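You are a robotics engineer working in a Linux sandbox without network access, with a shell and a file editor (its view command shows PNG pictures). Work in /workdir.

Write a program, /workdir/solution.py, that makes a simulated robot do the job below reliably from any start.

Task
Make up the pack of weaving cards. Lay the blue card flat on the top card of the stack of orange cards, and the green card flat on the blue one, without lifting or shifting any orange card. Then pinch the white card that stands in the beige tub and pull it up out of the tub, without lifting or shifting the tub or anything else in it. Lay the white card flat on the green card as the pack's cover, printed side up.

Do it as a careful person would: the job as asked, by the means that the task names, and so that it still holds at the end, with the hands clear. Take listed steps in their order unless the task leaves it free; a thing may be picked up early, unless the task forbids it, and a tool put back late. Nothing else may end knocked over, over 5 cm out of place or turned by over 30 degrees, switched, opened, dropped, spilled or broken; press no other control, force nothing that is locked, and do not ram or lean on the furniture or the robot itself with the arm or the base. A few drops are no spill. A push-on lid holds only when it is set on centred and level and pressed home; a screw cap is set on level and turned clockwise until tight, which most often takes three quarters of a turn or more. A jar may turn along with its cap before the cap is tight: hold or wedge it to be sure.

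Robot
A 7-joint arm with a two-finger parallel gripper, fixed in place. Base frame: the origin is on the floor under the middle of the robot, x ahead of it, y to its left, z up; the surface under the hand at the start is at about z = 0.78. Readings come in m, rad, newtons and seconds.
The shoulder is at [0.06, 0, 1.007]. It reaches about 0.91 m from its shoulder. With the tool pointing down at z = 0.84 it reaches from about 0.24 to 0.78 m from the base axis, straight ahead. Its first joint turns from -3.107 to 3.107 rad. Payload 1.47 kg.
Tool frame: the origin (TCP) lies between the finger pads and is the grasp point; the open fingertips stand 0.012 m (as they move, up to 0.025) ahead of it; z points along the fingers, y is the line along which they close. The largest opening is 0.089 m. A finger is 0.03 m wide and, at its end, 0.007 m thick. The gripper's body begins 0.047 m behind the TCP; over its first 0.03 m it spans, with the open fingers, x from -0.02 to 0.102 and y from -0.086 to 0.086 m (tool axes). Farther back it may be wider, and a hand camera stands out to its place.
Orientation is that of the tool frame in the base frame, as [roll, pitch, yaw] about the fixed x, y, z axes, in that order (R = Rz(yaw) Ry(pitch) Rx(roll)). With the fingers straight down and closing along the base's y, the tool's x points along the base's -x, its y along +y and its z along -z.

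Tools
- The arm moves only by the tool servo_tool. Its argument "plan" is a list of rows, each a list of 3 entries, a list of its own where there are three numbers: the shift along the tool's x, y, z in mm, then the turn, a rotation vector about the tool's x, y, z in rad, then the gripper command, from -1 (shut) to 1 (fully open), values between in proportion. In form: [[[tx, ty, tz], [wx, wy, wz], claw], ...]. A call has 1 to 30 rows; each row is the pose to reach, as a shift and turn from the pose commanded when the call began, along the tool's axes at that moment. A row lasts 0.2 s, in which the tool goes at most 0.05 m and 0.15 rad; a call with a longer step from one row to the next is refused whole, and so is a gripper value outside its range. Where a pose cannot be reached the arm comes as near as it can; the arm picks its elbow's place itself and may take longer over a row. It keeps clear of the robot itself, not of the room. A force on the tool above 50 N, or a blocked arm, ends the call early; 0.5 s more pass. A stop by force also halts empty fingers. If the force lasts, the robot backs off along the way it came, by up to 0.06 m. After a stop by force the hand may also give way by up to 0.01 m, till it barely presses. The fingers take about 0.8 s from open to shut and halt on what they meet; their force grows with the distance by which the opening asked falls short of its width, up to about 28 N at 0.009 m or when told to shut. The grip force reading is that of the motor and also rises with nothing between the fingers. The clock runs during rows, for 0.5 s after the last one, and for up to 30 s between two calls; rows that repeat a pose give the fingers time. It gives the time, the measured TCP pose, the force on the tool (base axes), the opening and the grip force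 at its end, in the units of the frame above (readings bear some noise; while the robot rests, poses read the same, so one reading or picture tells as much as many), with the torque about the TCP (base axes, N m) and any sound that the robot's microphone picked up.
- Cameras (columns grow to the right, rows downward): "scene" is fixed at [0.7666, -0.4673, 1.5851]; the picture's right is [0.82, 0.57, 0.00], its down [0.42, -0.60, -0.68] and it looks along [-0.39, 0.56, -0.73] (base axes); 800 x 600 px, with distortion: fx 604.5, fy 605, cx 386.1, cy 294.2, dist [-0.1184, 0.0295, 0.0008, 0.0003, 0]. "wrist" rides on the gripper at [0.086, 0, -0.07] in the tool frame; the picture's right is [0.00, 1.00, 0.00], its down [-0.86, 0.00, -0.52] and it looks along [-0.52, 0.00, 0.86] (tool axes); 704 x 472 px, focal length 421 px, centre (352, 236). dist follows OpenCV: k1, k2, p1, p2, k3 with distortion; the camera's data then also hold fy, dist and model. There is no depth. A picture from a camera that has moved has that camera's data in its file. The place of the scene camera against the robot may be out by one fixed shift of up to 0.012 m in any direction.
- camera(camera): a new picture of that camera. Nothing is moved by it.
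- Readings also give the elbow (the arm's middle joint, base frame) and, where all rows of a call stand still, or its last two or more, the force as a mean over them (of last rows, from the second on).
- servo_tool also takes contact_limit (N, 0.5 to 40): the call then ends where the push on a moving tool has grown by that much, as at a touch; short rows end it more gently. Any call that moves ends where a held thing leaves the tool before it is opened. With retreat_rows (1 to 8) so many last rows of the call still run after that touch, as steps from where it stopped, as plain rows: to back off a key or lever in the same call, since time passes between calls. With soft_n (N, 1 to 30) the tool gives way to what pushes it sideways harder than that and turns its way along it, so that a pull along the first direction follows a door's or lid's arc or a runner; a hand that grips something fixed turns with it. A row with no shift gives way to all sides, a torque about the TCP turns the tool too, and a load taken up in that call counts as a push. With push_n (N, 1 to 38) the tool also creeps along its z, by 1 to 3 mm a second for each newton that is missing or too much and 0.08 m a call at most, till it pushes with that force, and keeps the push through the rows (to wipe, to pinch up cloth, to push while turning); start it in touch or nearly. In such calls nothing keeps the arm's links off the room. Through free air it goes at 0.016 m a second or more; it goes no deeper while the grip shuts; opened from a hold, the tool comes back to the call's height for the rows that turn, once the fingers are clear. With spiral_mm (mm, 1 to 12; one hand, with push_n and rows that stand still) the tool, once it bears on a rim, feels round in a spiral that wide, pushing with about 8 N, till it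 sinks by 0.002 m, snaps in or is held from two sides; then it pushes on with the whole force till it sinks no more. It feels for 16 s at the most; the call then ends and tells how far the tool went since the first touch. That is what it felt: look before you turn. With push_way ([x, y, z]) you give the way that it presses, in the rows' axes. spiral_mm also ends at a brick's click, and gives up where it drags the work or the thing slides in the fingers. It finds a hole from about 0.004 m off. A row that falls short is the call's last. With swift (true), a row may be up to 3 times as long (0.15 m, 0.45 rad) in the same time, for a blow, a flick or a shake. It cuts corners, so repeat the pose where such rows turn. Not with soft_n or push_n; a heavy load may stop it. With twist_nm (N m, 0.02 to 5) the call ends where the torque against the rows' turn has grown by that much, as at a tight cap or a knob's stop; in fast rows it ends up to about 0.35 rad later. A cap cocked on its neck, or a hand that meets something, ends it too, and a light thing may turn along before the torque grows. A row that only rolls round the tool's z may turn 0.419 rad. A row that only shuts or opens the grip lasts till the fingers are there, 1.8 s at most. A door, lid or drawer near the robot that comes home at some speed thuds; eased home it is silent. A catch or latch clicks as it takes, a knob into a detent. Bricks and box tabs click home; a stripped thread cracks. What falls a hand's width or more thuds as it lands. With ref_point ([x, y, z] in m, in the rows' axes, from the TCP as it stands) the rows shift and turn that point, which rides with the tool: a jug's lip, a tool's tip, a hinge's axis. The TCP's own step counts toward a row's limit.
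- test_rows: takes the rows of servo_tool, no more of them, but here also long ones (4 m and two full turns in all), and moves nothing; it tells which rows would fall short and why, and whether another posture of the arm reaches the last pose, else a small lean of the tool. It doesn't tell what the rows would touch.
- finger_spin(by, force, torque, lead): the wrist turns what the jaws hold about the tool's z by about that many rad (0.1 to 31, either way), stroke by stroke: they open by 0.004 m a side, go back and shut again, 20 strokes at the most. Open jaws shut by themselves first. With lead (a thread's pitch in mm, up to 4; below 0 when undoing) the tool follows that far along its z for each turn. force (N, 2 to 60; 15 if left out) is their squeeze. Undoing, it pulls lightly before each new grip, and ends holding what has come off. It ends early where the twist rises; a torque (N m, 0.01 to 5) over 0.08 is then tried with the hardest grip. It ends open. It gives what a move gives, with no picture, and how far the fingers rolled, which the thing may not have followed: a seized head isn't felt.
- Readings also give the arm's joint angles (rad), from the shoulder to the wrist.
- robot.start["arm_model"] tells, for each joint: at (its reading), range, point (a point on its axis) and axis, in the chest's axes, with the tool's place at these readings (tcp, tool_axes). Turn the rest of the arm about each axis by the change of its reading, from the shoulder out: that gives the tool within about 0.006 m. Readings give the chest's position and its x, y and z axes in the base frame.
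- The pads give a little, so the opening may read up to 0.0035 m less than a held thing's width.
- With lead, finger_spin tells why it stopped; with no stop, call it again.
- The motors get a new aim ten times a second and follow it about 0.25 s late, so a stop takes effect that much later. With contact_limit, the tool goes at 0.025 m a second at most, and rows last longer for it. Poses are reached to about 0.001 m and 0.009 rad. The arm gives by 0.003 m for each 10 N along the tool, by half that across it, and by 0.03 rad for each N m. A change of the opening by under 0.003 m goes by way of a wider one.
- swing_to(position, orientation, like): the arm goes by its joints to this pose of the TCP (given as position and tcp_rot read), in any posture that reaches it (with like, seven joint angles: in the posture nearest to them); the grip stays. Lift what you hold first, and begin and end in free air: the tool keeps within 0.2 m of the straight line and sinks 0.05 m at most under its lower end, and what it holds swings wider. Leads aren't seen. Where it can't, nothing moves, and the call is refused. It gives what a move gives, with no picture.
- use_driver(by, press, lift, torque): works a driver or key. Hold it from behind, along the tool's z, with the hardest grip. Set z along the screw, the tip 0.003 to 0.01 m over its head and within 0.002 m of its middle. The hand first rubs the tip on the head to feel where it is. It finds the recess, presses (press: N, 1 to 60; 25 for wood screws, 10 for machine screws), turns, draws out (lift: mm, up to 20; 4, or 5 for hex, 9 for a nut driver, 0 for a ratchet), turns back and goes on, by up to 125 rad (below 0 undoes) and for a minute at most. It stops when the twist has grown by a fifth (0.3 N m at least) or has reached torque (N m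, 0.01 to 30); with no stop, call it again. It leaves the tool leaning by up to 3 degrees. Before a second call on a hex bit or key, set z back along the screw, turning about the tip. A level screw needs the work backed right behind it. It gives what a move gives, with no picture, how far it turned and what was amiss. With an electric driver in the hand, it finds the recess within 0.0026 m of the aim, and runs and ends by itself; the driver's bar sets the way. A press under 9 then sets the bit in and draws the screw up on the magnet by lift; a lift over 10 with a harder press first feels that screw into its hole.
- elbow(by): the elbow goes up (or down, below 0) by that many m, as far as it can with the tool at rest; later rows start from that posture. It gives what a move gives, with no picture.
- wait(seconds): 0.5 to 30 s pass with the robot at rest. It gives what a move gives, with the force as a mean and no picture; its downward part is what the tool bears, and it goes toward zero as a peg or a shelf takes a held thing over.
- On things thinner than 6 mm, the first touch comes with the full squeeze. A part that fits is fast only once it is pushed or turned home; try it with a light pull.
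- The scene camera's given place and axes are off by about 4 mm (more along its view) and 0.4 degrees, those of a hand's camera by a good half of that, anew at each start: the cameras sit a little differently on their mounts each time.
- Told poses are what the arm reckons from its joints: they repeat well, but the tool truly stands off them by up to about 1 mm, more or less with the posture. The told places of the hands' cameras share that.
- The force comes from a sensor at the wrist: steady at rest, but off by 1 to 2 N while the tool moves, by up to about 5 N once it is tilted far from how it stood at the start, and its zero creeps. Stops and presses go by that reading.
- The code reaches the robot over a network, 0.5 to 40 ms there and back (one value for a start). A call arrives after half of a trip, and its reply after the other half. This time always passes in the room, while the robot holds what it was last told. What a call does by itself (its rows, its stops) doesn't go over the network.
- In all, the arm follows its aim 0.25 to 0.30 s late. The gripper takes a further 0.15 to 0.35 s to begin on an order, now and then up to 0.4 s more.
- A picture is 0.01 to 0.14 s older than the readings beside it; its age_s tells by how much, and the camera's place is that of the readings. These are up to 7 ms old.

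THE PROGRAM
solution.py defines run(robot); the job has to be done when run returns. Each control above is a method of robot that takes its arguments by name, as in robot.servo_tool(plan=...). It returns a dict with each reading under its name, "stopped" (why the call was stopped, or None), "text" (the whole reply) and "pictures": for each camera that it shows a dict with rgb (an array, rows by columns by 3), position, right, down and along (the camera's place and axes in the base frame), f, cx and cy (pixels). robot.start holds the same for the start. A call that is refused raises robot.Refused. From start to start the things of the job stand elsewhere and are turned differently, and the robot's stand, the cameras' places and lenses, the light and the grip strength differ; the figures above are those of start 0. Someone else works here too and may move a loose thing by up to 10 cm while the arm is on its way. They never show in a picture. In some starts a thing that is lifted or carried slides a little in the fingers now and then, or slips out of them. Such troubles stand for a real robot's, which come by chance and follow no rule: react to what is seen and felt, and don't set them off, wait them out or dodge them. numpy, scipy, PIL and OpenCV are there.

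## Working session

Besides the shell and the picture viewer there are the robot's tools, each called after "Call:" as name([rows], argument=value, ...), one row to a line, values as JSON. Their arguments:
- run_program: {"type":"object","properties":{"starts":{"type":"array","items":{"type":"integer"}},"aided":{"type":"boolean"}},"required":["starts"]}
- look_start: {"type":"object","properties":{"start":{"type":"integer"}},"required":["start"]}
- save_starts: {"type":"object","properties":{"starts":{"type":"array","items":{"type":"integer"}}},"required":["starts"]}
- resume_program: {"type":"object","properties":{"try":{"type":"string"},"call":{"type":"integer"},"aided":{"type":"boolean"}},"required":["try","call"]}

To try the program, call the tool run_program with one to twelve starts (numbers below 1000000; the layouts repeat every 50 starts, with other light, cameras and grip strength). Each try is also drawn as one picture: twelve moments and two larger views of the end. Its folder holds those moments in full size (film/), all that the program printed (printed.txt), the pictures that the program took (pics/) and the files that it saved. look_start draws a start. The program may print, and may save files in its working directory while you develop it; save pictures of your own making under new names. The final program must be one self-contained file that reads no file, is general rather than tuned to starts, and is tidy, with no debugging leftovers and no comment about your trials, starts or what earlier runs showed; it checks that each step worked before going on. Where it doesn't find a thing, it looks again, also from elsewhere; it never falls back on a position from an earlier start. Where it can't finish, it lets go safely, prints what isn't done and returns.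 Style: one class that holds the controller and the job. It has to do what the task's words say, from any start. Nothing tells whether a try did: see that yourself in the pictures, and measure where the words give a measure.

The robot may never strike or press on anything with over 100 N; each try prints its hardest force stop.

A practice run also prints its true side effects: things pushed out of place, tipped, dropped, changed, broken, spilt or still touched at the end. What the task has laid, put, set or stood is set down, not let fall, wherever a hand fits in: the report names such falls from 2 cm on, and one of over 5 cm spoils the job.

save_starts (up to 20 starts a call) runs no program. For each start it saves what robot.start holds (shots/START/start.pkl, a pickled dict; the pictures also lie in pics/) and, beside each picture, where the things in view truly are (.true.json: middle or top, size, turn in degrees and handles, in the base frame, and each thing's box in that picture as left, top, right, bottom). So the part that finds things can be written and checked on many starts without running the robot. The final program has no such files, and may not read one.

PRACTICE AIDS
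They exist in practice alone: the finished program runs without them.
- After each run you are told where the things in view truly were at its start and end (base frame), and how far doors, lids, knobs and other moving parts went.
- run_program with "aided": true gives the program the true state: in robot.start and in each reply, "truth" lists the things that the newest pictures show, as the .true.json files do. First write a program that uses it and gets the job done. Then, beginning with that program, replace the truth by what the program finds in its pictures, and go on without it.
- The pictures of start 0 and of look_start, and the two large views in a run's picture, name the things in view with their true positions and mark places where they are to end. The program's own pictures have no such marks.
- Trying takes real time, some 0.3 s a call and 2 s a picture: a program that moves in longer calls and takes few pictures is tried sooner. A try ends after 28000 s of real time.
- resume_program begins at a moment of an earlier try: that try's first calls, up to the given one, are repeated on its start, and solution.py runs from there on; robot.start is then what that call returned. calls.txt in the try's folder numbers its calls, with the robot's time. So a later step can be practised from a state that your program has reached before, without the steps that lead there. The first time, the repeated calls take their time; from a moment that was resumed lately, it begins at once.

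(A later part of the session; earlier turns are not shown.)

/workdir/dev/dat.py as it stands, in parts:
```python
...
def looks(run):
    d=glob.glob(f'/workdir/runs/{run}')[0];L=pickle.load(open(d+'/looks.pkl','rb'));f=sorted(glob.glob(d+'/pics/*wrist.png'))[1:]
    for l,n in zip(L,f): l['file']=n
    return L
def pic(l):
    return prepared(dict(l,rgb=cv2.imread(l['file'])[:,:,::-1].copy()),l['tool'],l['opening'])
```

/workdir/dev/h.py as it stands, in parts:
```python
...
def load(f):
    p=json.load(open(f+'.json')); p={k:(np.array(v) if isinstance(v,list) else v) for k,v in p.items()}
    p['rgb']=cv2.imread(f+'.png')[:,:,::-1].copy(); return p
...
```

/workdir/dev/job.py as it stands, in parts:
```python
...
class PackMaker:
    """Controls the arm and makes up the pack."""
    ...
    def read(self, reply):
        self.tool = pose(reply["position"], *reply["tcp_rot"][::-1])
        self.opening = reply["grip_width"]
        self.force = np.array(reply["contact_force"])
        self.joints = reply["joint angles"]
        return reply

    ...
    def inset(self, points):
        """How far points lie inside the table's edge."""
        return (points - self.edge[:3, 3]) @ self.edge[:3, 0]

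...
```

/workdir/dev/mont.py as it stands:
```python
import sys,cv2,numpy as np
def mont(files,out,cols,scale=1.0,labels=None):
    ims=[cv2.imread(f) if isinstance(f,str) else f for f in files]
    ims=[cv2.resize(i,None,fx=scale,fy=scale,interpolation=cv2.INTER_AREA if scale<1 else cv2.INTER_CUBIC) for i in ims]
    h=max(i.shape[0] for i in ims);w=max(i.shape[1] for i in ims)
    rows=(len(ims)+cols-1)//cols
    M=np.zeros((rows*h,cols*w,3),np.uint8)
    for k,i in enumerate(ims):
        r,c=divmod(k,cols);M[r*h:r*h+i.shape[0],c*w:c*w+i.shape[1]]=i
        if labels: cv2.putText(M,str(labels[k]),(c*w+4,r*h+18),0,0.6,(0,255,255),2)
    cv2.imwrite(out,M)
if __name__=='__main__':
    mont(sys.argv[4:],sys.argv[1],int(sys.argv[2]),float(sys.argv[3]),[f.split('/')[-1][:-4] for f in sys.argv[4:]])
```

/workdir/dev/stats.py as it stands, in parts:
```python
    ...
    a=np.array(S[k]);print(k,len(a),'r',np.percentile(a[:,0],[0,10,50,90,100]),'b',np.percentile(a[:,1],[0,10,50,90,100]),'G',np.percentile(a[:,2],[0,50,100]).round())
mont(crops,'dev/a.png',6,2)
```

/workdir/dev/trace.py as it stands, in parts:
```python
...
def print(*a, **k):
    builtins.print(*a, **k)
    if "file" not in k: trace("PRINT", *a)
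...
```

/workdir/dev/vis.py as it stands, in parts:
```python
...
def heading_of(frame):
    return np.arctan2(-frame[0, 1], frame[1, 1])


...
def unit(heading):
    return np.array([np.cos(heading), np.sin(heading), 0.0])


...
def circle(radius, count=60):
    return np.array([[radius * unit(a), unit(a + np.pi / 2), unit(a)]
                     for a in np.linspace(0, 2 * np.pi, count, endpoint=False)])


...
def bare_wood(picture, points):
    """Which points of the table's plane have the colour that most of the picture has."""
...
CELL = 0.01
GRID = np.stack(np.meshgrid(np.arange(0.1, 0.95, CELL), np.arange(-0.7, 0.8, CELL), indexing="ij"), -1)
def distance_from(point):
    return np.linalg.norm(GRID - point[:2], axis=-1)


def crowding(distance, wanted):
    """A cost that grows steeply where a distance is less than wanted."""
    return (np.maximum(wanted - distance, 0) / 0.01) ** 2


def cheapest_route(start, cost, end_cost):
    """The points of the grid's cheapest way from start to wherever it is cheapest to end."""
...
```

```bash
cd /workdir && cat dev/sum.py dev/dat.py; ls runs; python3 dev/sum.py 017; ls runs/017_start1; cat dev/kin.py
```

```text
import sys,glob,re
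for d in sorted(glob.glob('/workdir/runs/%s*'%sys.argv[1]),key=lambda d:int(d.split('start')[1])):
    L=open(d+'/trace.txt').read().split('\n');print('==',d.split('/')[-1],'t',L[-2].split()[0],'strokes',sum(' at [' in l for l in L))
    for l in L:
        if re.search(sys.argv[2] if len(sys.argv)>2 else 'PRINT|STOP',l):print('  ',l[:170])
import sys,pickle,time;sys.path.insert(0,'/workdir/dev')
from vis import *
from mont import mont
np.set_printoptions(precision=2,suppress=True,linewidth=200)
def tool(p,r):
    T=np.eye(4);T[:3,:3]=Rotation.from_euler('xyz',r).as_matrix();T[:3,3]=p;return T
def data(s):
    V,T=pickle.load(open(f'/workdir/dev/data/{s}.pkl','rb'))
    d=pickle.load(open(f'/workdir/shots/{s}/start.pkl','rb'));T0=tool(d['position'],d['tcp_rot'])
    F,q=fit_outline([prepared(d['pictures']['wrist'])],T0,finger_outline(d['grip_width']),(0.005,0.005,0.005,0.004,0.004,0.004),(24,12,5,3,2))
    E=np.linalg.inv(F)@T0;out={}
    for k,v in V.items():
        t=tool(v['tcp'],v['rot']);M=t@E@np.linalg.inv(t);v=dict(v)
        v['position']=apply(M,v['position'])
        for a in('right','down','along'):v[a]=M[:3,:3]@v[a]
        out[k]=prepared(v,t,v['w'])
    return out,T
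def draw(im,p,F,o,c=(0,0,255)):
    for a in project(p,apply(F,o[:,0])): cv2.circle(im,tuple(np.int32(np.clip(a,-1e4,1e4)*8+0.5)),8,c,-1,16,3)
S=[1,2,4,6,13,38]
import glob
def looks(run):
    d=glob.glob(f'/workdir/runs/{run}')[0];L=pickle.load(open(d+'/looks.pkl','rb'));f=sorted(glob.glob(d+'/pics/*wrist.png'))[1:]
    for l,n in zip(L,f): l['file']=n
    return L
def pic(l):
    return prepared(dict(l,rgb=cv2.imread(l['file'])[:,:,::-1].copy()),l['tool'],l['opening'])
003_start0
004_start0
005_start0
006_start0
007_start0
008_start0
009_start0
010_start0
012_start1
012_start13
012_start2
012_start38
012_start4
012_start6
013_start0
014_start0
015_start1
015_start2
015_start3
015_start4
015_start5
015_start6
015_start7
015_start8
016_start3
016_start8
017_start1
017_start19
017_start2
017_start38
017_start5
017_start8
== 017_start1 t 155 strokes 7
   154 STOP  [0.7024, 0.266, 0.8311] [1.0, -0.2, 0.1] [0.415, 1.26, 0.297, 0.459, 2.602, -0.976, -2.621] ['out of reach, approached as far as the arm can: row 3 (row 3: the 
   154 PRINT blue card: the hand has not arrived (out of reach)
   155 STOP  [0.7007, 0.2657, 0.8547] [0.4, -0.4, -1.0] [0.251, 1.321, 1.171, 0.569, 1.7, -1.171, -2.424] ['out of reach, approached as far as the arm can: row 1 (row 1: the
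   155 PRINT stuck the hand has not arrived (out of reach)
== 017_start2 t 251 strokes 11
== 017_start5 t 224 strokes 9
== 017_start8 t 297 strokes 12
== 017_start19 t 285 strokes 12
   243 PRINT white card: the hand cannot get there (it found no way there; nothing moved)
== 017_start38 t 208 strokes 9
calls.txt
film
film.png
joints.txt
looks.pkl
pics
printed.txt
solution.py
trace.txt
import numpy as np
from scipy.spatial.transform import Rotation as Ro
class Arm:
    def __init__(s,start):
        m=start['arm_model']
        C=np.array(start['chest axes']).T; c=np.array(start['chest position'])
        s.at=np.array(m['at']); s.lim=np.array(m['range'])
        s.pt=np.array(m['point'])@C.T+c; s.ax=np.array(m['axis'])@C.T; s.ax/=np.linalg.norm(s.ax,axis=1)[:,None]
        s.p0=C@np.array(m['tcp'])+c; s.R0=C@np.array(m['tool_axes']).T
    def fk(s,q):
        R=np.eye(3);t=np.zeros(3);P=np.zeros((7,3));A=np.zeros((7,3))
        Rs=Ro.from_rotvec(s.ax*(q-s.at)[:,None]).as_matrix()
        for i in range(7):
            P[i]=R@s.pt[i]+t;A[i]=R@s.ax[i]
            t=t+R@(s.pt[i]-Rs[i]@s.pt[i]);R=R@Rs[i]
        return R@s.p0+t,R@s.R0,P,A
    def ik(s,p,R,q,rest=None,it=60):
        q=np.array(q,float)
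        for k in range(it):
            pp,RR,P,A=s.fk(q)
            e=np.r_[p-pp,0.3*Ro.from_matrix(R@RR.T).as_rotvec()]
            J=np.vstack([np.cross(A,pp-P).T,0.3*A.T])
            Ji=J.T@np.linalg.inv(J@J.T+1e-4*np.eye(6))
            dq=Ji@e
            if k<it-8:
                g=np.zeros(7);g[2]=-q[2]
                dq+=(np.eye(7)-Ji@J)@g*0.5
            dq*=min(1,0.4/np.abs(dq).max())
            q=np.clip(q+dq,s.lim[:,0]+0.05,s.lim[:,1]-0.05)
            if np.abs(dq).max()<1e-4: break
        return q,np.linalg.norm(e)
    def best(s,p,R):
        az=np.arctan2(p[1],p[0]-0.06);out=[]
        for q5,q6 in((0,1.2),(1.5,1.2),(-1.5,1.2),(0,-0.5)):
          for q7 in(-2,0,2):
            q,e=s.ik(p,R,[az,0.1,0,1.2,q5,q6,q7])
            if e<1e-3: out.append((abs(q[2])+0.5*abs(q[4])+0.1*abs(q[6])+abs(q[0]-az),q))
        return min(out,key=lambda x:x[0])[1] if out else None
```

```bash
cd /workdir && cat runs/017_start1/trace.txt | cut -c1-600; tail -22 runs/017_start1/joints.txt; python3 - <<'E'
import pickle
d=pickle.load(open('/workdir/shots/1/start.pkl','rb'));print(d['arm_model'],d['chest position'],d['joint angles'])
E
```

```text
22 edge [0.271 0.1   0.78 ] tub [0.45  0.254 0.875] pack [0.748 0.271 0.791] 6.897480637967485
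28 blue at [0.391 0.119 0.781] inset 120.3 skew -25.1 berth [ 0.31 -0.31] table 0.7800
57 blue at [0.389 0.007 0.781] inset 118.2 skew -0.1 berth [ 0.31 -0.31] table 0.7798
74 blue at [ 0.392 -0.097  0.781] inset 120.1 skew -0.3 berth [ 0.31 -0.31] table 0.7798
93 blue at [ 0.366 -0.192  0.781] inset 94.2 skew -0.4 berth [ 0.31 -0.31] table 0.7798
110 blue at [ 0.323 -0.284  0.781] inset 50.8 skew -1.0 berth [ 0.31 -0.31] table 0.7798
125 blue at [ 0.283 -0.307  0.781] inset 12.4 skew 0.0 berth [ 0.31 -0.31] table 0.7798
133 blue at [ 0.279 -0.307  0.781] inset 8.0 skew -0.0 berth [ 0.31 -0.31] table 0.7798
138 before pinch [ 0.722 -0.046  0.   ] q 1.00
143 pinch 0.0608 of 0.0612 [ 0.6  0.1 -0.7]
145 hold [ 0.146 -0.741  0.851] [0.044 0.173 0.088] q 1.00 w 0.0608
152 hold [ 0.25  -0.319  0.129] [-0.063  0.262 -0.058] q 0.98 w 0.0608
152 dip 12.0
154 STOP  [0.7024, 0.266, 0.8311] [1.0, -0.2, 0.1] [0.415, 1.26, 0.297, 0.459, 2.602, -0.976, -2.621] ['out of reach, approached as far as the arm can: row 3 (row 3: the arm is stretched; short by 0.005 m and 0.017 rad)']
154 PRINT blue card: the hand has not arrived (out of reach)
155 STOP  [0.7007, 0.2657, 0.8547] [0.4, -0.4, -1.0] [0.251, 1.321, 1.171, 0.569, 1.7, -1.171, -2.424] ['out of reach, approached as far as the arm can: row 1 (row 1: the arm is stretched; short by 0.012 m and 0.0 rad)']
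155 PRINT stuck the hand has not arrived (out of reach)
119.6 [0.2898, -0.3115, 0.8056] [-0.974, 0.023, 0.038, 2.552, -0.002, 0.559, -0.553] [0.095, -0.0479, 1.2992] [4.2, -0.3, 8.1] 0.02 1.2
121.1 [0.2867, -0.3094, 0.8079] [-0.974, 0.01, 0.035, 2.555, -0.005, 0.576, -0.552] [0.0931, -0.045, 1.2992] [0.6, -0.1, -0.2] 0.0195 0.1
122.3 [0.2866, -0.3092, 0.901] [-0.958, -0.202, 0.021, 2.461, 0.002, 0.88, -0.557] [0.0572, 0.0071, 1.3049] [0.5, 0.1, -0.3] 0.0195 0.1
123.6 [0.3225, -0.2842, 0.9692] [-0.899, -0.278, 0.072, 2.321, 0.017, 1.096, -0.457] [0.0441, 0.026, 1.303] [0.6, -0.4, -0.6] 0.0195 0.1
124.6 [0.3229, -0.2833, 0.8997] [-0.888, -0.183, 0.061, 2.44, 0.021, 0.89, -0.461] [0.0611, 0.0031, 1.3051] [0.4, -0.1, -0.3] 0.0195 0.1
125.8 [0.2912, -0.308, 0.8252] [-0.916, -0.031, -0.009, 2.539, -0.005, 0.632, -0.541] [0.086, -0.0339, 1.302] [0.7, -0.3, -0.6] 0.0195 0.1
127.2 [0.2919, -0.3061, 0.8094] [-0.915, 0.007, -0.01, 2.552, 0.01, 0.581, -0.553] [0.093, -0.0441, 1.2999] [0.5, -0.2, 0.1] 0.0195 0.1
129.3 [0.2925, -0.3069, 0.8056] [-0.913, 0.021, -0.012, 2.552, 0.01, 0.565, -0.553] [0.095, -0.0469, 1.2991] [-0.9, 1.7, 8.0] 0.02 1.0
130.3 [0.2905, -0.3077, 0.8056] [-0.916, 0.016, -0.016, 2.559, 0.016, 0.559, -0.564] [0.094, -0.0461, 1.2989] [3.9, 0.3, 8.1] 0.02 1.1
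131.8 [0.2871, -0.3063, 0.8092] [-0.916, 0.0, -0.019, 2.562, 0.01, 0.578, -0.562] [0.0909, -0.042, 1.3002] [0.6, -0.4, -0.2] 0.0195 0.1
132.9 [0.2875, -0.3057, 0.8998] [-0.904, -0.208, -0.03, 2.47, 0.0, 0.878, -0.552] [0.053, 0.0059, 1.3048] [0.7, 0.3, -0.4] 0.0195 0.0
136.4 [0.2538, -0.3077, 0.8996] [-0.649, -0.445, -0.635, 2.74, 0.628, 0.651, -1.758] [-0.029, 0.0279, 1.29] [0.2, -0.3, -0.6] 0.0776 0.1
137.1 [0.2538, -0.3066, 0.8998] [-0.649, -0.447, -0.642, 2.742, 0.634, 0.658, -1.759] [-0.0302, 0.0279, 1.289] [0.5, -0.3, -0.1] 0.0776 0.0
138.1 [0.2528, -0.3074, 0.8447] [-0.456, -0.271, -0.817, 2.745, 0.902, 0.569, -2.051] [0.004, -0.0151, 1.2989] [0.8, -0.3, -0.2] 0.0781 0.1
138.9 [0.2549, -0.3069, 0.8128] [-0.337, -0.106, -0.913, 2.714, 1.159, 0.602, -2.283] [0.0471, -0.0389, 1.3018] [1.3, -0.2, -0.4] 0.0776 0.1
140.4 [0.2535, -0.3071, 0.7939] [-0.325, 0.014, -0.927, 2.691, 1.302, 0.665, -2.41] [0.0799, -0.051, 1.3001] [0.8, -0.1, -0.5] 0.0776 0.0
142.7 [0.2532, -0.3072, 0.7939] [-0.321, 0.007, -0.923, 2.695, 1.302, 0.649, -2.409] [0.0788, -0.05, 1.3001] [0.6, 0.1, -0.7] 0.0608 16.6
144.1 [0.253, -0.3069, 0.8116] [-0.337, -0.112, -0.911, 2.719, 1.155, 0.588, -2.285] [0.0461, -0.039, 1.302] [0.1, -0.4, -0.2] 0.0608 16.2
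145.4 [0.2942, -0.3068, 0.8391] [-0.304, -0.182, -0.813, 2.7, 1.098, 0.518, -2.103] [0.032, -0.031, 1.3019] [0.4, -0.2, -0.7] 0.0608 16.2
152.2 [0.6508, 0.2607, 0.8397] [0.614, 0.723, -0.038, 1.457, 2.489, -0.436, -2.143] [0.2521, 0.133, 1.192] [0.3, -0.3, -0.3] 0.0608 17.3
153.7 [0.7024, 0.266, 0.8311] [0.415, 1.26, 0.297, 0.459, 2.602, -0.976, -2.621] [0.3231, 0.1331, 1.0492] [1.0, -0.2, 0.1] 0.0608 16.7
155.2 [0.7007, 0.2657, 0.8547] [0.251, 1.321, 1.171, 0.569, 1.7, -1.171, -2.424] [0.3278, 0.119, 1.06] [0.4, -0.4, -1.0] 0.0608 16.2
{'at': [0.69604, -0.07383, 0.00384, 1.79874, 0.00017, 1.41668, -2.44172], 'range': [[-3.05433, 3.05433], [-2.02458, 2.05949], [-3.05433, 3.05433], [-0.05236, 3.15905], [-3.05433, 3.05433], [-1.65806, 3.10669], [-3.05433, 3.05433]], 'point': [[0.06, 0.0, 0.0], [0.06, 0.0, 0.0], [0.0434, -0.0139, 0.2922], [0.0835, 0.0199, 0.2961], [0.3514, 0.2455, 0.3201], [0.3514, 0.2455, 0.3201], [0.4096, 0.2945, 0.2231]], 'axis': [[0.0, 0.0, 1.0], [-0.6412, 0.7674, 0.0], [-0.0566, -0.0473, 0.9973], [-0.6442, 0.7649, -0.0003], [0.7559, 0.6365, -0.1535], [-0.6441, 0.7649, -0.0001], [0.0, -0.0001, -1.0]], 'slides': [False, False, False, False, False, False, False], 'tcp': [0.4096, 0.2945, 0.0733], 'tool_axes': [[-1.0, 0.0, 0.0], [0.0, 1.0, -0.0001], [0.0, -0.0001, -1.0]]} [-0.0001, 0.0001, 1.007] [0.696, -0.073, 0.003, 1.799, 0.0, 1.417, -2.442]
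```

```bash
cd /workdir && python3 dev/sum.py 017 'down|laid|dip|edge' ; python3 dev/sum.py 015 'down'; cat dev/exp1.py
```

```text
== 017_start1 t 155 strokes 7
   22 edge [0.271 0.1   0.78 ] tub [0.45  0.254 0.875] pack [0.748 0.271 0.791] 6.897480637967485
   152 dip 12.0
== 017_start2 t 251 strokes 11
   20 edge [0.323 0.1   0.78 ] tub [ 0.486 -0.119  0.875] pack [0.8   0.222 0.792] 6.573524224834267
   95 dip 9.5
   97 dip 9.5
   98 down False [ 0.116 -0.719 -0.533] [ 0.4  0.  -0.4] [-2.66, -0.873, 2.913, 1.391, 0.147, 0.442, 0.143]
   106 laid [-0.317 -0.635 -0.045] -0.15014178751219753
   205 dip 8.0
   207 dip 9.0
   208 down False [0.237 0.391 0.15 ] [ 0.1 -0.1 -0.4] [-0.042, 0.935, 0.497, 1.339, -0.838, 0.586, 0.696]
   214 laid [-0.116  0.134 -0.703] -0.13887815161509012
   242 dip 2.0
   243 dip 1.5
   245 down False [-0.597 -1.305 -2.191] [ 0.1  0.  -0.4] [0.529, 0.85, -0.096, 1.763, 0.66, -0.386, -0.361]
   251 laid [ 0.206  0.075 -0.023] 0.23375955907719143
== 017_start5 t 224 strokes 9
   21 edge [0.272 0.1   0.78 ] tub [ 0.374 -0.032  0.875] pack [0.75  0.272 0.791] 6.6330243370551285
   96 dip 10.0
   98 dip 9.5
   99 down False [ 0.676 -1.557 -0.053] [ 0.3 -0.7  0.6] [0.305, 0.747, 0.073, 1.623, -0.792, 0.26, 0.944]
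   104 laid [-0.303 -1.075  0.291] 0.7852197709587989
   182 dip 8.5
   184 dip 8.5
   185 down False [0.111 1.223 0.342] [ 0.5 -0.7  0.5] [-2.599, -0.745, 2.946, 1.681, -0.419, 0.138, 0.719]
   190 laid [ 0.362  0.867 -0.584] -0.028986373799125265
   215 dip 0.0
   216 dip 0.0
   218 down False [-0.101 -0.312 -0.695] [ 0.6 -0.6  0. ] [-2.25, -0.789, 2.583, 1.909, -0.195, -0.188, 0.714]
   224 laid [ 0.215 -0.147  0.513] 0.11484806832523159
== 017_start8 t 297 strokes 12
   20 edge [0.273 0.1   0.78 ] tub [0.452 0.127 0.875] pack [0.75  0.221 0.792] 6.6721807303316725
   107 dip 10.5
   108 dip 10.0
   110 down False [ 0.415  0.544 -0.975] [ 0.1 -0.5 -0.3] [-0.091, 0.787, 0.494, 1.613, -0.956, 0.469, 0.869]
   115 laid [-0.151  0.449 -1.189] -0.24676068982493002
   252 dip 9.0
   253 dip 9.5
   255 down False [-0.71   0.78  -0.379] [-0.4 -0.8 -0.5] [-2.632, -0.716, 2.936, 1.663, 0.061, 0.326, 0.204]
   260 laid [-0.027  1.082  0.587] -0.12833874466030104
   287 dip 1.0
   289 dip 1.0
   291 down False [0.672 0.404 0.004] [-0.4 -0.8  0.2] [0.517, 0.702, -0.344, 1.702, -1.794, -0.082, 2.049]
   297 laid [ 2.028  1.061 -0.548] 0.32230205755009994
== 017_start19 t 285 strokes 12
   20 edge [0.22 0.1  0.78] tub [ 0.277 -0.126  0.875] pack [0.698 0.222 0.791] 6.76585217704427
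   76 dip 10.5
   77 dip 11.0
   79 down False [0.038 0.198 0.614] [-0.1  0.9 -0.2] [0.066, 0.602, 0.281, 1.852, -0.778, 0.314, 0.846]
   84 laid [-0.898  0.625  0.146] 0.05785591433645876
   231 dip 8.0
   232 dip 9.5
   234 down False [ 0.074 -0.016  0.032] [-0.2  0.4 -0.1] [-2.267, -1.215, 1.93, 1.168, -1.887, -0.951, 2.773]
   239 laid [-0.068 -0.42  -0.881] 0.3261156925958184
   277 dip 2.5
   278 dip 2.5
   279 down False [-0.417 -0.492 -0.264] [ 0.2  0.9 -0.3] [2.51, -0.913, -2.033, 2.025, -1.998, 0.73, 1.578]
   285 laid [-0.051 -0.031  0.435] 0.23916133707465806
== 017_start38 t 208 strokes 9
   21 edge [0.219 0.1   0.78 ] tub [0.315 0.06  0.875] pack [0.698 0.27  0.79 ] 6.613441780284199
   100 dip 10.5
   102 dip 11.0
   103 down False [-0.024  0.15  -0.594] [-0.1  0.5  0.3] [-2.566, -0.639, 2.974, 1.777, -0.166, 0.318, 0.503]
   108 laid [-0.414  0.4    0.751] -0.1308922488339345
   171 dip 8.0
   172 dip 9.0
   174 down False [-0.158 -0.11  -0.221] [0.  0.4 0.6] [0.239, 0.637, 0.195, 1.766, -0.71, 0.37, 0.874]
   179 laid [-0.79   0.063  1.686] 0.37778901387715413
   200 dip 2.0
   201 dip 2.0
   202 down False [ 0.091 -0.5   -0.585] [-0.2  0.7  0.2] [-2.08, -0.684, 2.477, 2.145, -0.215, -0.26, 0.777]
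   208 laid [ 0.383 -0.805  0.824] 0.1442018708117055
== 015_start1 t 378 strokes 20
   139 down dip 6.0 False [-0.552  0.63  -0.423] [ 0.6 -0.6 -0.3]
   337 down dip 5.5 False [ 0.195 -0.091 -0.663] [ 0.6 -0.4  0. ]
   372 down dip 1.0 False [ 0.243 -0.09   0.841] [0.7 0.3 0.9]
== 015_start2 t 304 strokes 16
   88 down dip 6.5 False [ 0.031 -0.547 -0.373] [ 0.4 -0.2 -0.4]
   266 down dip 5.5 False [-0.225  0.601 -0.505] [ 0.1  0.  -0.4]
   299 down dip 0.0 False [-0.483 -1.038 -2.122] [ 0.   0.2 -0.4]
== 015_start3 t 202 strokes 9
   90 down dip 5.5 False [0.484 0.049 0.097] [-1.   0.4 -0.1]
   168 down dip 5.0 False [ 0.049 -0.293  0.829] [-0.6  0.7 -0.8]
   196 down dip 0.5 False [ 0.145 -0.032  0.32 ] [-1.4  1.2 -1.8]
== 015_start4 t 172 strokes 7
   84 down dip 7.0 False [ 0.188  0.228 -1.15 ] [0.1 0.1 0.1]
   132 down dip 5.5 False [-0.045 -1.045  0.168] [ 0.3 -0.6  0.9]
   166 down dip 0.0 False [-0.345 -0.448 -0.094] [0.1 0.2 0. ]
== 015_start5 t 317 strokes 17
   208 down dip 6.0 False [-0.021 -0.274 -0.563] [ 0.5 -0.4  0.2]
   285 down dip 7.0 False [ 0.114  0.682 -0.982] [0.3 0.2 0.5]
   311 down dip 0.0 False [0.007 0.071 0.921] [1.3 0.  1.5]
== 015_start6 t 171 strokes 8
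   72 down dip 6.0 False [ 0.164  0.282 -0.731] [ 0.7  0.2 -0.1]
   139 down dip 5.5 False [-0.148 -0.143  0.157] [ 0.5 -0.4  0. ]
   166 down dip 0.0 False [0.381 0.402 0.225] [ 1.5 -0.3  0.2]
== 015_start7 t 189 strokes 9
   81 down dip 6.0 False [-0.45  -0.34   1.591] [ 0.7 -0.8  2.3]
   147 down dip 6.5 False [-0.061  0.151  0.363] [0.1 0.  0.5]
   182 down dip 0.5 False [-1.211 -0.059 -0.71 ] [1.2 0.5 1.7]
== 015_start8 t 8 strokes 0

def run(robot):
    global PRESS_FORCE, STANCE
    m = PackMaker(robot); m.unfold(); m.survey()
    c0 = np.array([0.38, 0.42]); rng = np.random.default_rng(1)
    m.locate("blue")
    for F, W, stp in ((6, 0.02, 0.004), (4, 0.02, 0.004), (6, 0.02, 0.007), (6, 0.012, 0.004), (9, 0.02, 0.004)):
        PRESS_FORCE, STANCE = F, W
        out = []; stops = 0
        for k in range(14):
            a = m.loose["blue"].copy(); goal = c0 + rng.uniform(-1, 1, 2) * [0.04, 0.03] + [0, 0.07 * (-1) ** k]
            places = resampled([a[:2, 3], goal], stp, 0.12); turn = rng.uniform(-0.7, 0.7)
            try: m.stroke(places, turn, np.zeros(2))
            except Setback as e: stops += 1; m.let_go(); m.locate("blue"); continue
            m.locate("blue"); b = m.loose["blue"]; d = places[-1] - places[0]
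            out.append(((b - a)[:2, 3] @ d / (d @ d), (wrap(heading_of(b) - heading_of(a) - turn, np.pi / 2) + turn) / turn))
        out = np.array(out); print(F, W, stp, "stops", stops, "follow", np.percentile(out[:, 0], [0, 50, 100]), "turn", np.percentile(out[:, 1], [10, 50, 90]))
```

```bash
cd /workdir && cat runs/017_start8/trace.txt | cut -c1-200; ls runs/017_start8 runs/017_start8/film; cat runs/017_start8/printed.txt; python3 - <<'E'
import json,glob
for f in glob.glob('/workdir/shots/8/pics/*scene*.true.json')+glob.glob('/workdir/shots/8/*scene*.true.json'):
    print(f); print(open(f).read()[:3000])
E
```

```text
20 edge [0.273 0.1   0.78 ] tub [0.452 0.127 0.875] pack [0.75  0.221 0.792] 6.6721807303316725
24 blue at [0.403 0.37  0.781] inset 130.2 skew -18.3 berth [0.31 0.37] table 0.7800
50 blue at [0.301 0.364 0.781] inset 29.8 skew -0.6 berth [0.31 0.37] table 0.7803
60 blue at [0.356 0.302 0.781] inset 84.7 skew -0.6 berth [0.31 0.37] table 0.7803
77 blue at [0.291 0.358 0.781] inset 18.4 skew 0.2 berth [0.31 0.37] table 0.7803
86 blue at [0.281 0.359 0.781] inset 9.3 skew -0.2 berth [0.31 0.37] table 0.7803
94 before pinch [ 0.041 -0.905  0.   ] q 1.00
99 pinch 0.0607 of 0.0612 [-0.3 -0.3 -0.3]
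101 hold [ 0.382 -1.027  0.337] [-0.036  0.288  0.15 ] q 1.00 w 0.0607
107 hold [-0.201  0.361  0.059] [0.152 0.138 0.045] q 1.00 w 0.0607
107 dip 10.5
108 hold [ 0.186 -0.017 -0.031] [-0.287 -0.421 -0.197] q 1.00 w 0.0607
108 dip 10.0
110 down False [ 0.415  0.544 -0.975] [ 0.1 -0.5 -0.3] [-0.091, 0.787, 0.494, 1.613, -0.956, 0.469, 0.869]
115 laid [-0.151  0.449 -1.189] -0.24676068982493002
120 green at [ 0.307 -0.035  0.781] inset 35.2 skew -30.4 berth [0.31 0.37] table 0.7803
137 green at [0.305 0.073 0.781] inset 32.5 skew 0.5 berth [0.31 0.37] table 0.7803
165 green at [0.31  0.169 0.781] inset 37.6 skew 0.5 berth [0.31 0.37] table 0.7803
183 green at [0.36  0.255 0.781] inset 87.9 skew 0.6 berth [0.31 0.37] table 0.7803
212 green at [0.33  0.354 0.781] inset 56.7 skew 0.3 berth [0.31 0.37] table 0.7803
225 green at [0.284 0.353 0.781] inset 11.3 skew 0.7 berth [0.31 0.37] table 0.7803
233 green at [0.281 0.354 0.781] inset 8.8 skew 0.0 berth [0.31 0.37] table 0.7803
239 before pinch [-0.19  -0.929  0.   ] q 1.00
243 pinch 0.0581 of 0.0584 [-0.4 -0.5 -0.1]
246 hold [-0.109 -0.168  0.543] [-0.104 -2.176 -0.075] q 1.00 w 0.0581
252 hold [ 0.11  -0.127 -0.109] [ 0.015 -0.059  0.02 ] q 1.00 w 0.0581
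252 dip 9.0
253 hold [-0.134  0.118  0.045] [-0.315  0.14  -0.049] q 0.98 w 0.0581
253 dip 9.5
255 down False [-0.71   0.78  -0.379] [-0.4 -0.8 -0.5] [-2.632, -0.716, 2.936, 1.663, 0.061, 0.326, 0.204]
260 laid [-0.027  1.082  0.587] -0.12833874466030104
263 cover [0.473 0.11  0.847] [142.036  59.761] q 0.96 True
270 cover close [-2.571 -0.409 -1.429] q 0.97
275 pinch 0.0759 of 0.0764 [-0.2 -0.2 -0.1]
279 hold [ 0.346 -0.714  0.534] [-0.688 -1.233 -0.044] q 1.00 w 0.0759
287 hold [ 0.455  0.611 -0.085] [-0.146  0.309 -0.167] q 1.00 w 0.0759
287 dip 1.0
289 hold [0.232 0.183 0.164] [-0.024  0.008  0.092] q 1.00 w 0.0759
289 dip 1.0
291 down False [0.672 0.404 0.004] [-0.4 -0.8  0.2] [0.517, 0.702, -0.344, 1.702, -1.794, -0.082, 2.049]
297 white on pack q 1.00 True
297 laid [ 2.028  1.061 -0.548] 0.32230205755009994
runs/017_start8:
calls.txt
film
film.png
joints.txt
looks.pkl
pics
printed.txt
solution.py
trace.txt

runs/017_start8/film:
00_0s.png
01_20s.png
02_41s.png
03_61s.png
04_83s.png
05_101s.png
06_113s.png
07_144s.png
08_177s.png
09_211s.png
10_252s.png
11_298s.png
/workdir/shots/8/pics/000_scene.true.json
{"time_s": 0.0, "things": [{"name": "blue card blank", "centre": [0.402, 0.369, 0.78], "size": [0.058, 0.061, 0.001], "yaw": -162.0, "tilt": 0, "foot_top_z": [0.78, 0.781], "box": [502, 234, 552, 273]}, {"name": "weaving card", "centre": [0.749, 0.221, 0.789], "size": [0.058, 0.061, 0.001], "yaw": -83.0, "tilt": 0, "foot_top_z": [0.789, 0.79], "box": [534, 449, 598, 510]}, {"name": "green card blank", "centre": [0.306, -0.036, 0.78], "size": [0.058, 0.061, 0.001], "yaw": 120.0, "tilt": 0, "foot_top_z": [0.78, 0.781], "box": [238, 271, 291, 313]}, {"name": "pasteboard stock card", "centre": [0.471, 0.11, 0.845], "size": [0.127, 0.076, 0.001], "yaw": 142.0, "tilt":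 60, "foot_top_z": [0.79, 0.9], "box": [362, 307, 422, 325]}, {"name": "waste tub", "centre": [0.45, 0.126, 0.828], "size": [0.124, 0.121, 0.095], "yaw": 52.0, "tilt": 0, "foot_top_z": [0.78, 0.875], "box": [355, 253, 448, 358]}, {"name": "brass bead bangle", "centre": [0.45, 0.126, 0.787], "size": [0.072, 0.072, 0.006], "yaw": 52.0, "tilt": 0, "foot_top_z": [0.784, 0.79], "box": [376, 305, 424, 323]}, {"name": "bead box lid", "centre": [0.671, 0.073, 0.805], "handles": [[0.672, 0.147, 0.803]], "moves": "turns", "axis": [1.0, -0.02, 0.0], "pivot": [0.669, -0.008, 0.805], "now": -0.0, "shut_open": [0.0, 170.0], "box": [361, 413, 505, 529]}, {"name": "red bead box", "centre": [0.671, 0.07, 0.792], "size": [0.152, 0.102, 0.024], "yaw": -91.0, "tilt": 0, "foot_top_z": [0.78, 0.804], "box": [362, 415, 503, 532]}, {"name": "threading chart", "centre": [0.633, 0.27, 0.78], "corners": [[0.695, 0.356, 0.78], [0.577, 0.36, 0.78], [0.571, 0.184, 0.78], [0.689, 0.18, 0.78]], "top_z": 0.78, "own_corners": [[0.577, 0.36, 0.78], [0.571, 0.184, 0.78], [0.689, 0.18, 0.78], [0.695, 0.356, 0.78]], "lies_open": 1.0, "box": [475, 341, 628, 454]}, {"name": "weaving card", "centre": [0.749, 0.221, 0.789], "size": [0.058, 0.061, 0.001], "yaw": -83.0, "tilt": 0, "foot_top_z": [0.788, 0.789], "box": [534, 459, 598, 510]}, {"name": "weaving card", "centre": [0.749, 0.222, 0.788], "size": [0.058, 0.061, 0.001], "yaw": -83.0, "tilt": 0, "foot_top_z": [0.787, 0.788]}, {"name": "weaving card", "centre": [0.75, 0.221, 0.787], "size": [0.058, 0.061, 0.001], "yaw": -84.0, "tilt": 0, "foot_top_z": [0.787, 0.787]}, {"name": "weaving card", "centre": [0.75, 0.221, 0.786], "size": [0.058, 0.061, 0.001], "yaw": -83.0, "tilt": 0, "foot_top_z": [0.786, 0.787], "box": [534, 460, 590, 511]}, {"name": "weaving card",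 "centre": [0.75, 0.22, 0.785], "size": [0.058, 0.061, 0.001], "yaw": -84.0, "tilt": 0, "foot_top_z": [0.785, 0.786], "box": [534, 461, 597, 512]}, {"name": "weaving card", "centre": [0.751, 0.22, 0.784], "size": [0.058, 0.061, 0.001], "yaw": -83.0, "tilt": 0, "foot_top_z": [0.784, 0.785], "box": [534, 461, 592, 513]}, {"name": "weaving card", "centre": [0.752, 0.22, 0.783], "size": [0.058, 0.061, 0.001], "yaw": -80.0, "tilt": 0, "foot_top_z": [0.782, 0.783], "box": [534, 477, 590, 515]}]}
```

View /workdir/runs/017_start8/film.png

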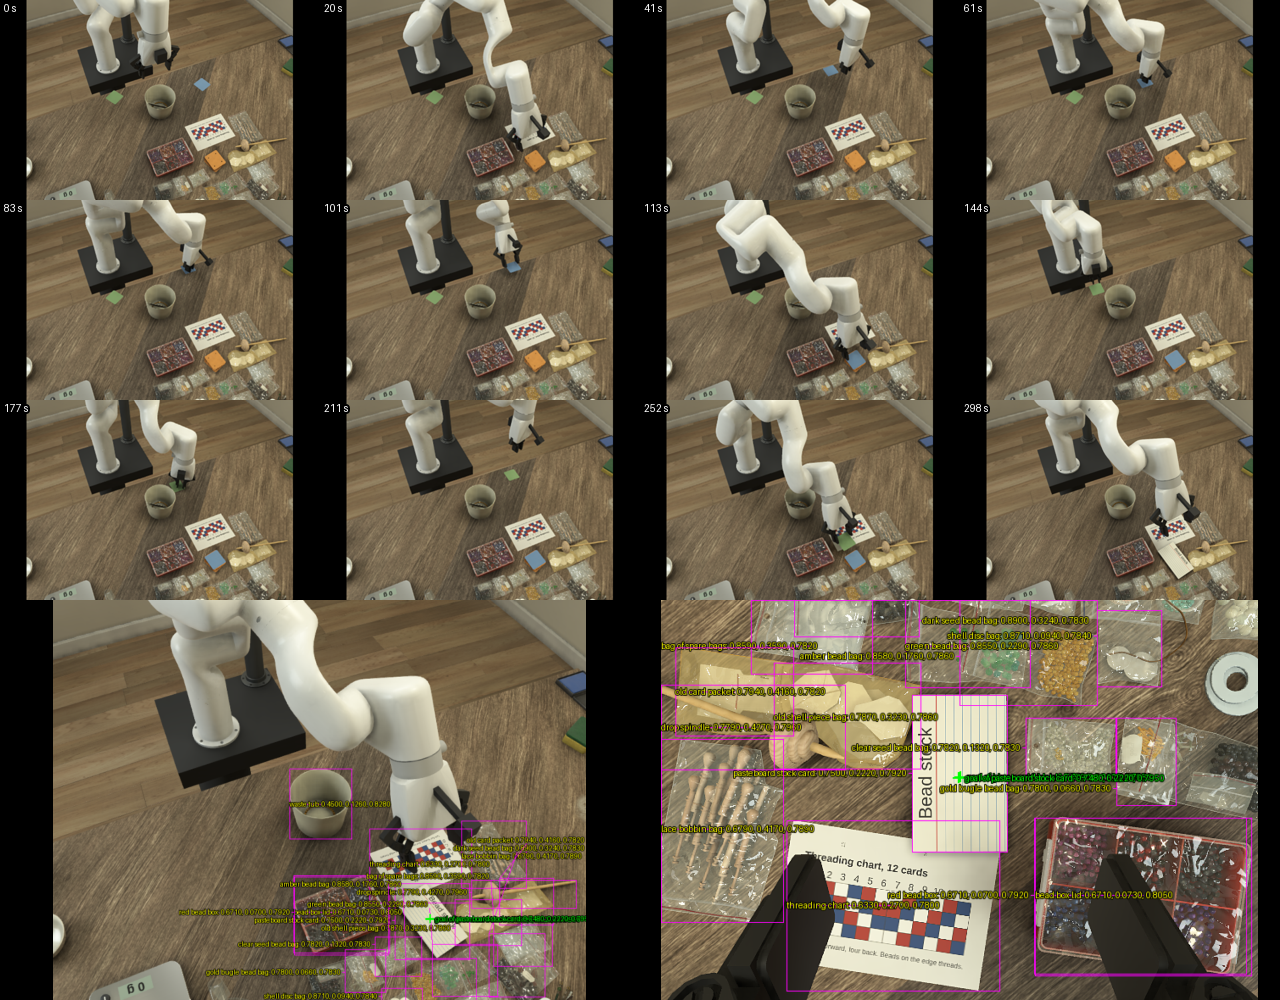

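```bash
cd /workdir && python3 - <<'E'
import cv2,glob,numpy as np
fs=sorted(glob.glob('runs/017_start8/film/*.png'))
ims=[cv2.imread(f) for f in fs];print(ims[0].shape)
cr=[cv2.resize(i[360:480,590:800],None,fx=2,fy=2) for i in ims]
for c,f in zip(cr,fs): cv2.putText(c,f.split('/')[-1],(5,20),0,0.6,(0,255,255),2)
cv2.imwrite('dev/a.png',np.vstack([np.hstack(cr[i:i+3]) for i in range(0,12,3)]))
E
```

```text
(400, 640, 3)
```

View /workdir/dev/a.png

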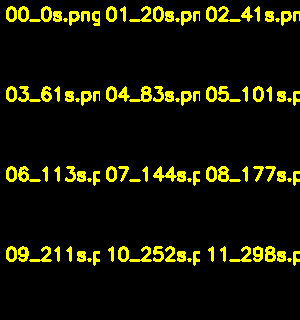

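```bash
cd /workdir && python3 - <<'E'
import cv2,glob,numpy as np
fs=sorted(glob.glob('runs/017_start8/film/*.png'))
ims=[cv2.imread(f) for f in fs];print(ims[0].shape)
cr=[cv2.resize(i[255:355,400:590],None,fx=2.3,fy=2.3,interpolation=cv2.INTER_CUBIC) for i in ims]
for c,f in zip(cr,fs): cv2.putText(c,f.split('/')[-1],(5,20),0,0.6,(0,255,255),2)
cv2.imwrite('dev/a.png',np.vstack([np.hstack(cr[i:i+3]) for i in range(0,12,3)]))
E
```

```text
(400, 640, 3)
```

View /workdir/dev/a.png

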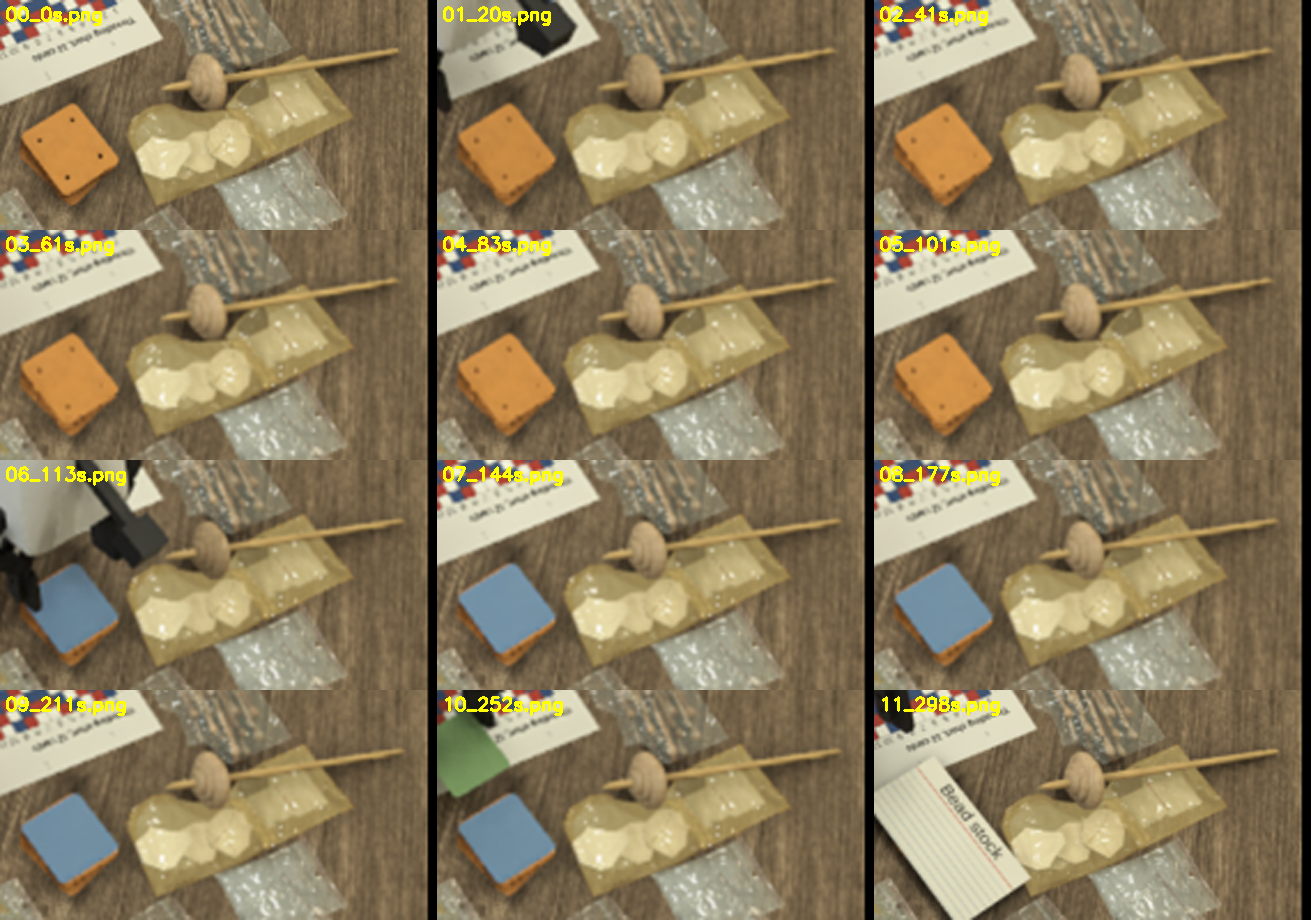

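```bash
cd /workdir/dev && cat > t_r.py <<'E'
from dat import *
exec(open('job.py').read()); trace=lambda*a:None
import sys
L=looks(sys.argv[1])
m=PackMaker.__new__(PackMaker);l=L[4];m.table=0.78;m.edge=l['edge'];m.tub=l['tub'];m.loose=l['loose']
pictures=[pic(x) for x in L[:4]]
points = np.dstack([GRID, np.full(GRID.shape[:2], m.table)])
bare = np.any([bare_wood(picture, points) for picture in pictures], 0)
bare |= (m.inset(points) < 0.015) | (distance_from(m.tub[:3, 3]) < 0.11)
for card in m.loose.values(): bare |= distance_from(card[:3, 3]) < 0.05
m.clearance = CELL * ndimage.distance_transform_edt(bare)
pack=L[-1]['pack'];heading=heading_of(pack)
im=cv2.cvtColor(np.uint8(np.clip(m.clearance/0.1,0,1)*200+55*bare),cv2.COLOR_GRAY2BGR);im=cv2.resize(im,None,fx=8,fy=8,interpolation=0)
for start in ([0.32,0.36],[0.32,-0.31]):
    before = pack[:2, 3] - 0.07 * unit(heading)[:2]
    behind = m.tub[:3, 3] + 0.04 * unit(heading)
    cost = 1 + 0.1 * crowding(m.clearance, 0.05)
    route = cheapest_route(np.array(start), cost + 3 * crowding(distance_from(behind), 0.2), 1e3 * distance_from(before))
    for p in route: cv2.circle(im,(int((p[1]+0.7)*800+4),int((p[0]-0.1)*800+4)),2,(0,0,255),-1)
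cv2.imwrite('a.png',im[::-1,::-1])
E
python3 t_r.py 017_start8; awk '$1>100 && $1<114' ../runs/017_start8/joints.txt
```

```text
100.1 [0.2549, 0.3579, 0.8124] [0.604, 0.094, 0.705, 2.541, -1.218, 0.754, 2.32] [0.0959, 0.0661, 1.2949] [-0.4, -0.5, -0.1] 0.0607 17.1
101.4 [0.2945, 0.3575, 0.8415] [0.541, 0.019, 0.656, 2.522, -1.157, 0.689, 2.154] [0.084, 0.0519, 1.2989] [-0.2, -0.3, -0.4] 0.0607 17.5
106.9 [0.6523, 0.2088, 0.8382] [0.044, 0.49, 0.241, 1.97, -1.478, 0.175, 1.518] [0.242, 0.0201, 1.2408] [-0.1, -0.3, -0.1] 0.0607 18.5
108.3 [0.7263, 0.2174, 0.829] [-0.086, 0.757, 0.49, 1.618, -0.906, 0.48, 0.833] [0.2959, 0.004, 1.188] [-0.5, -0.5, -0.1] 0.0607 17.8
109.8 [0.7262, 0.2182, 0.8155] [-0.091, 0.787, 0.494, 1.613, -0.956, 0.469, 0.869] [0.301, 0.0029, 1.181] [0.1, -0.5, -0.3] 0.0607 17.8
111.3 [0.7262, 0.2182, 0.8155] [-0.091, 0.787, 0.494, 1.613, -0.956, 0.469, 0.869] [0.301, 0.0029, 1.181] [-0.2, -0.3, -0.1] 0.0749 0.1
112.7 [0.7261, 0.2181, 0.8409] [-0.112, 0.744, 0.529, 1.618, -0.909, 0.508, 0.827] [0.293, 0.0001, 1.1922] [-0.1, -0.8, -0.6] 0.0749 0.1
```

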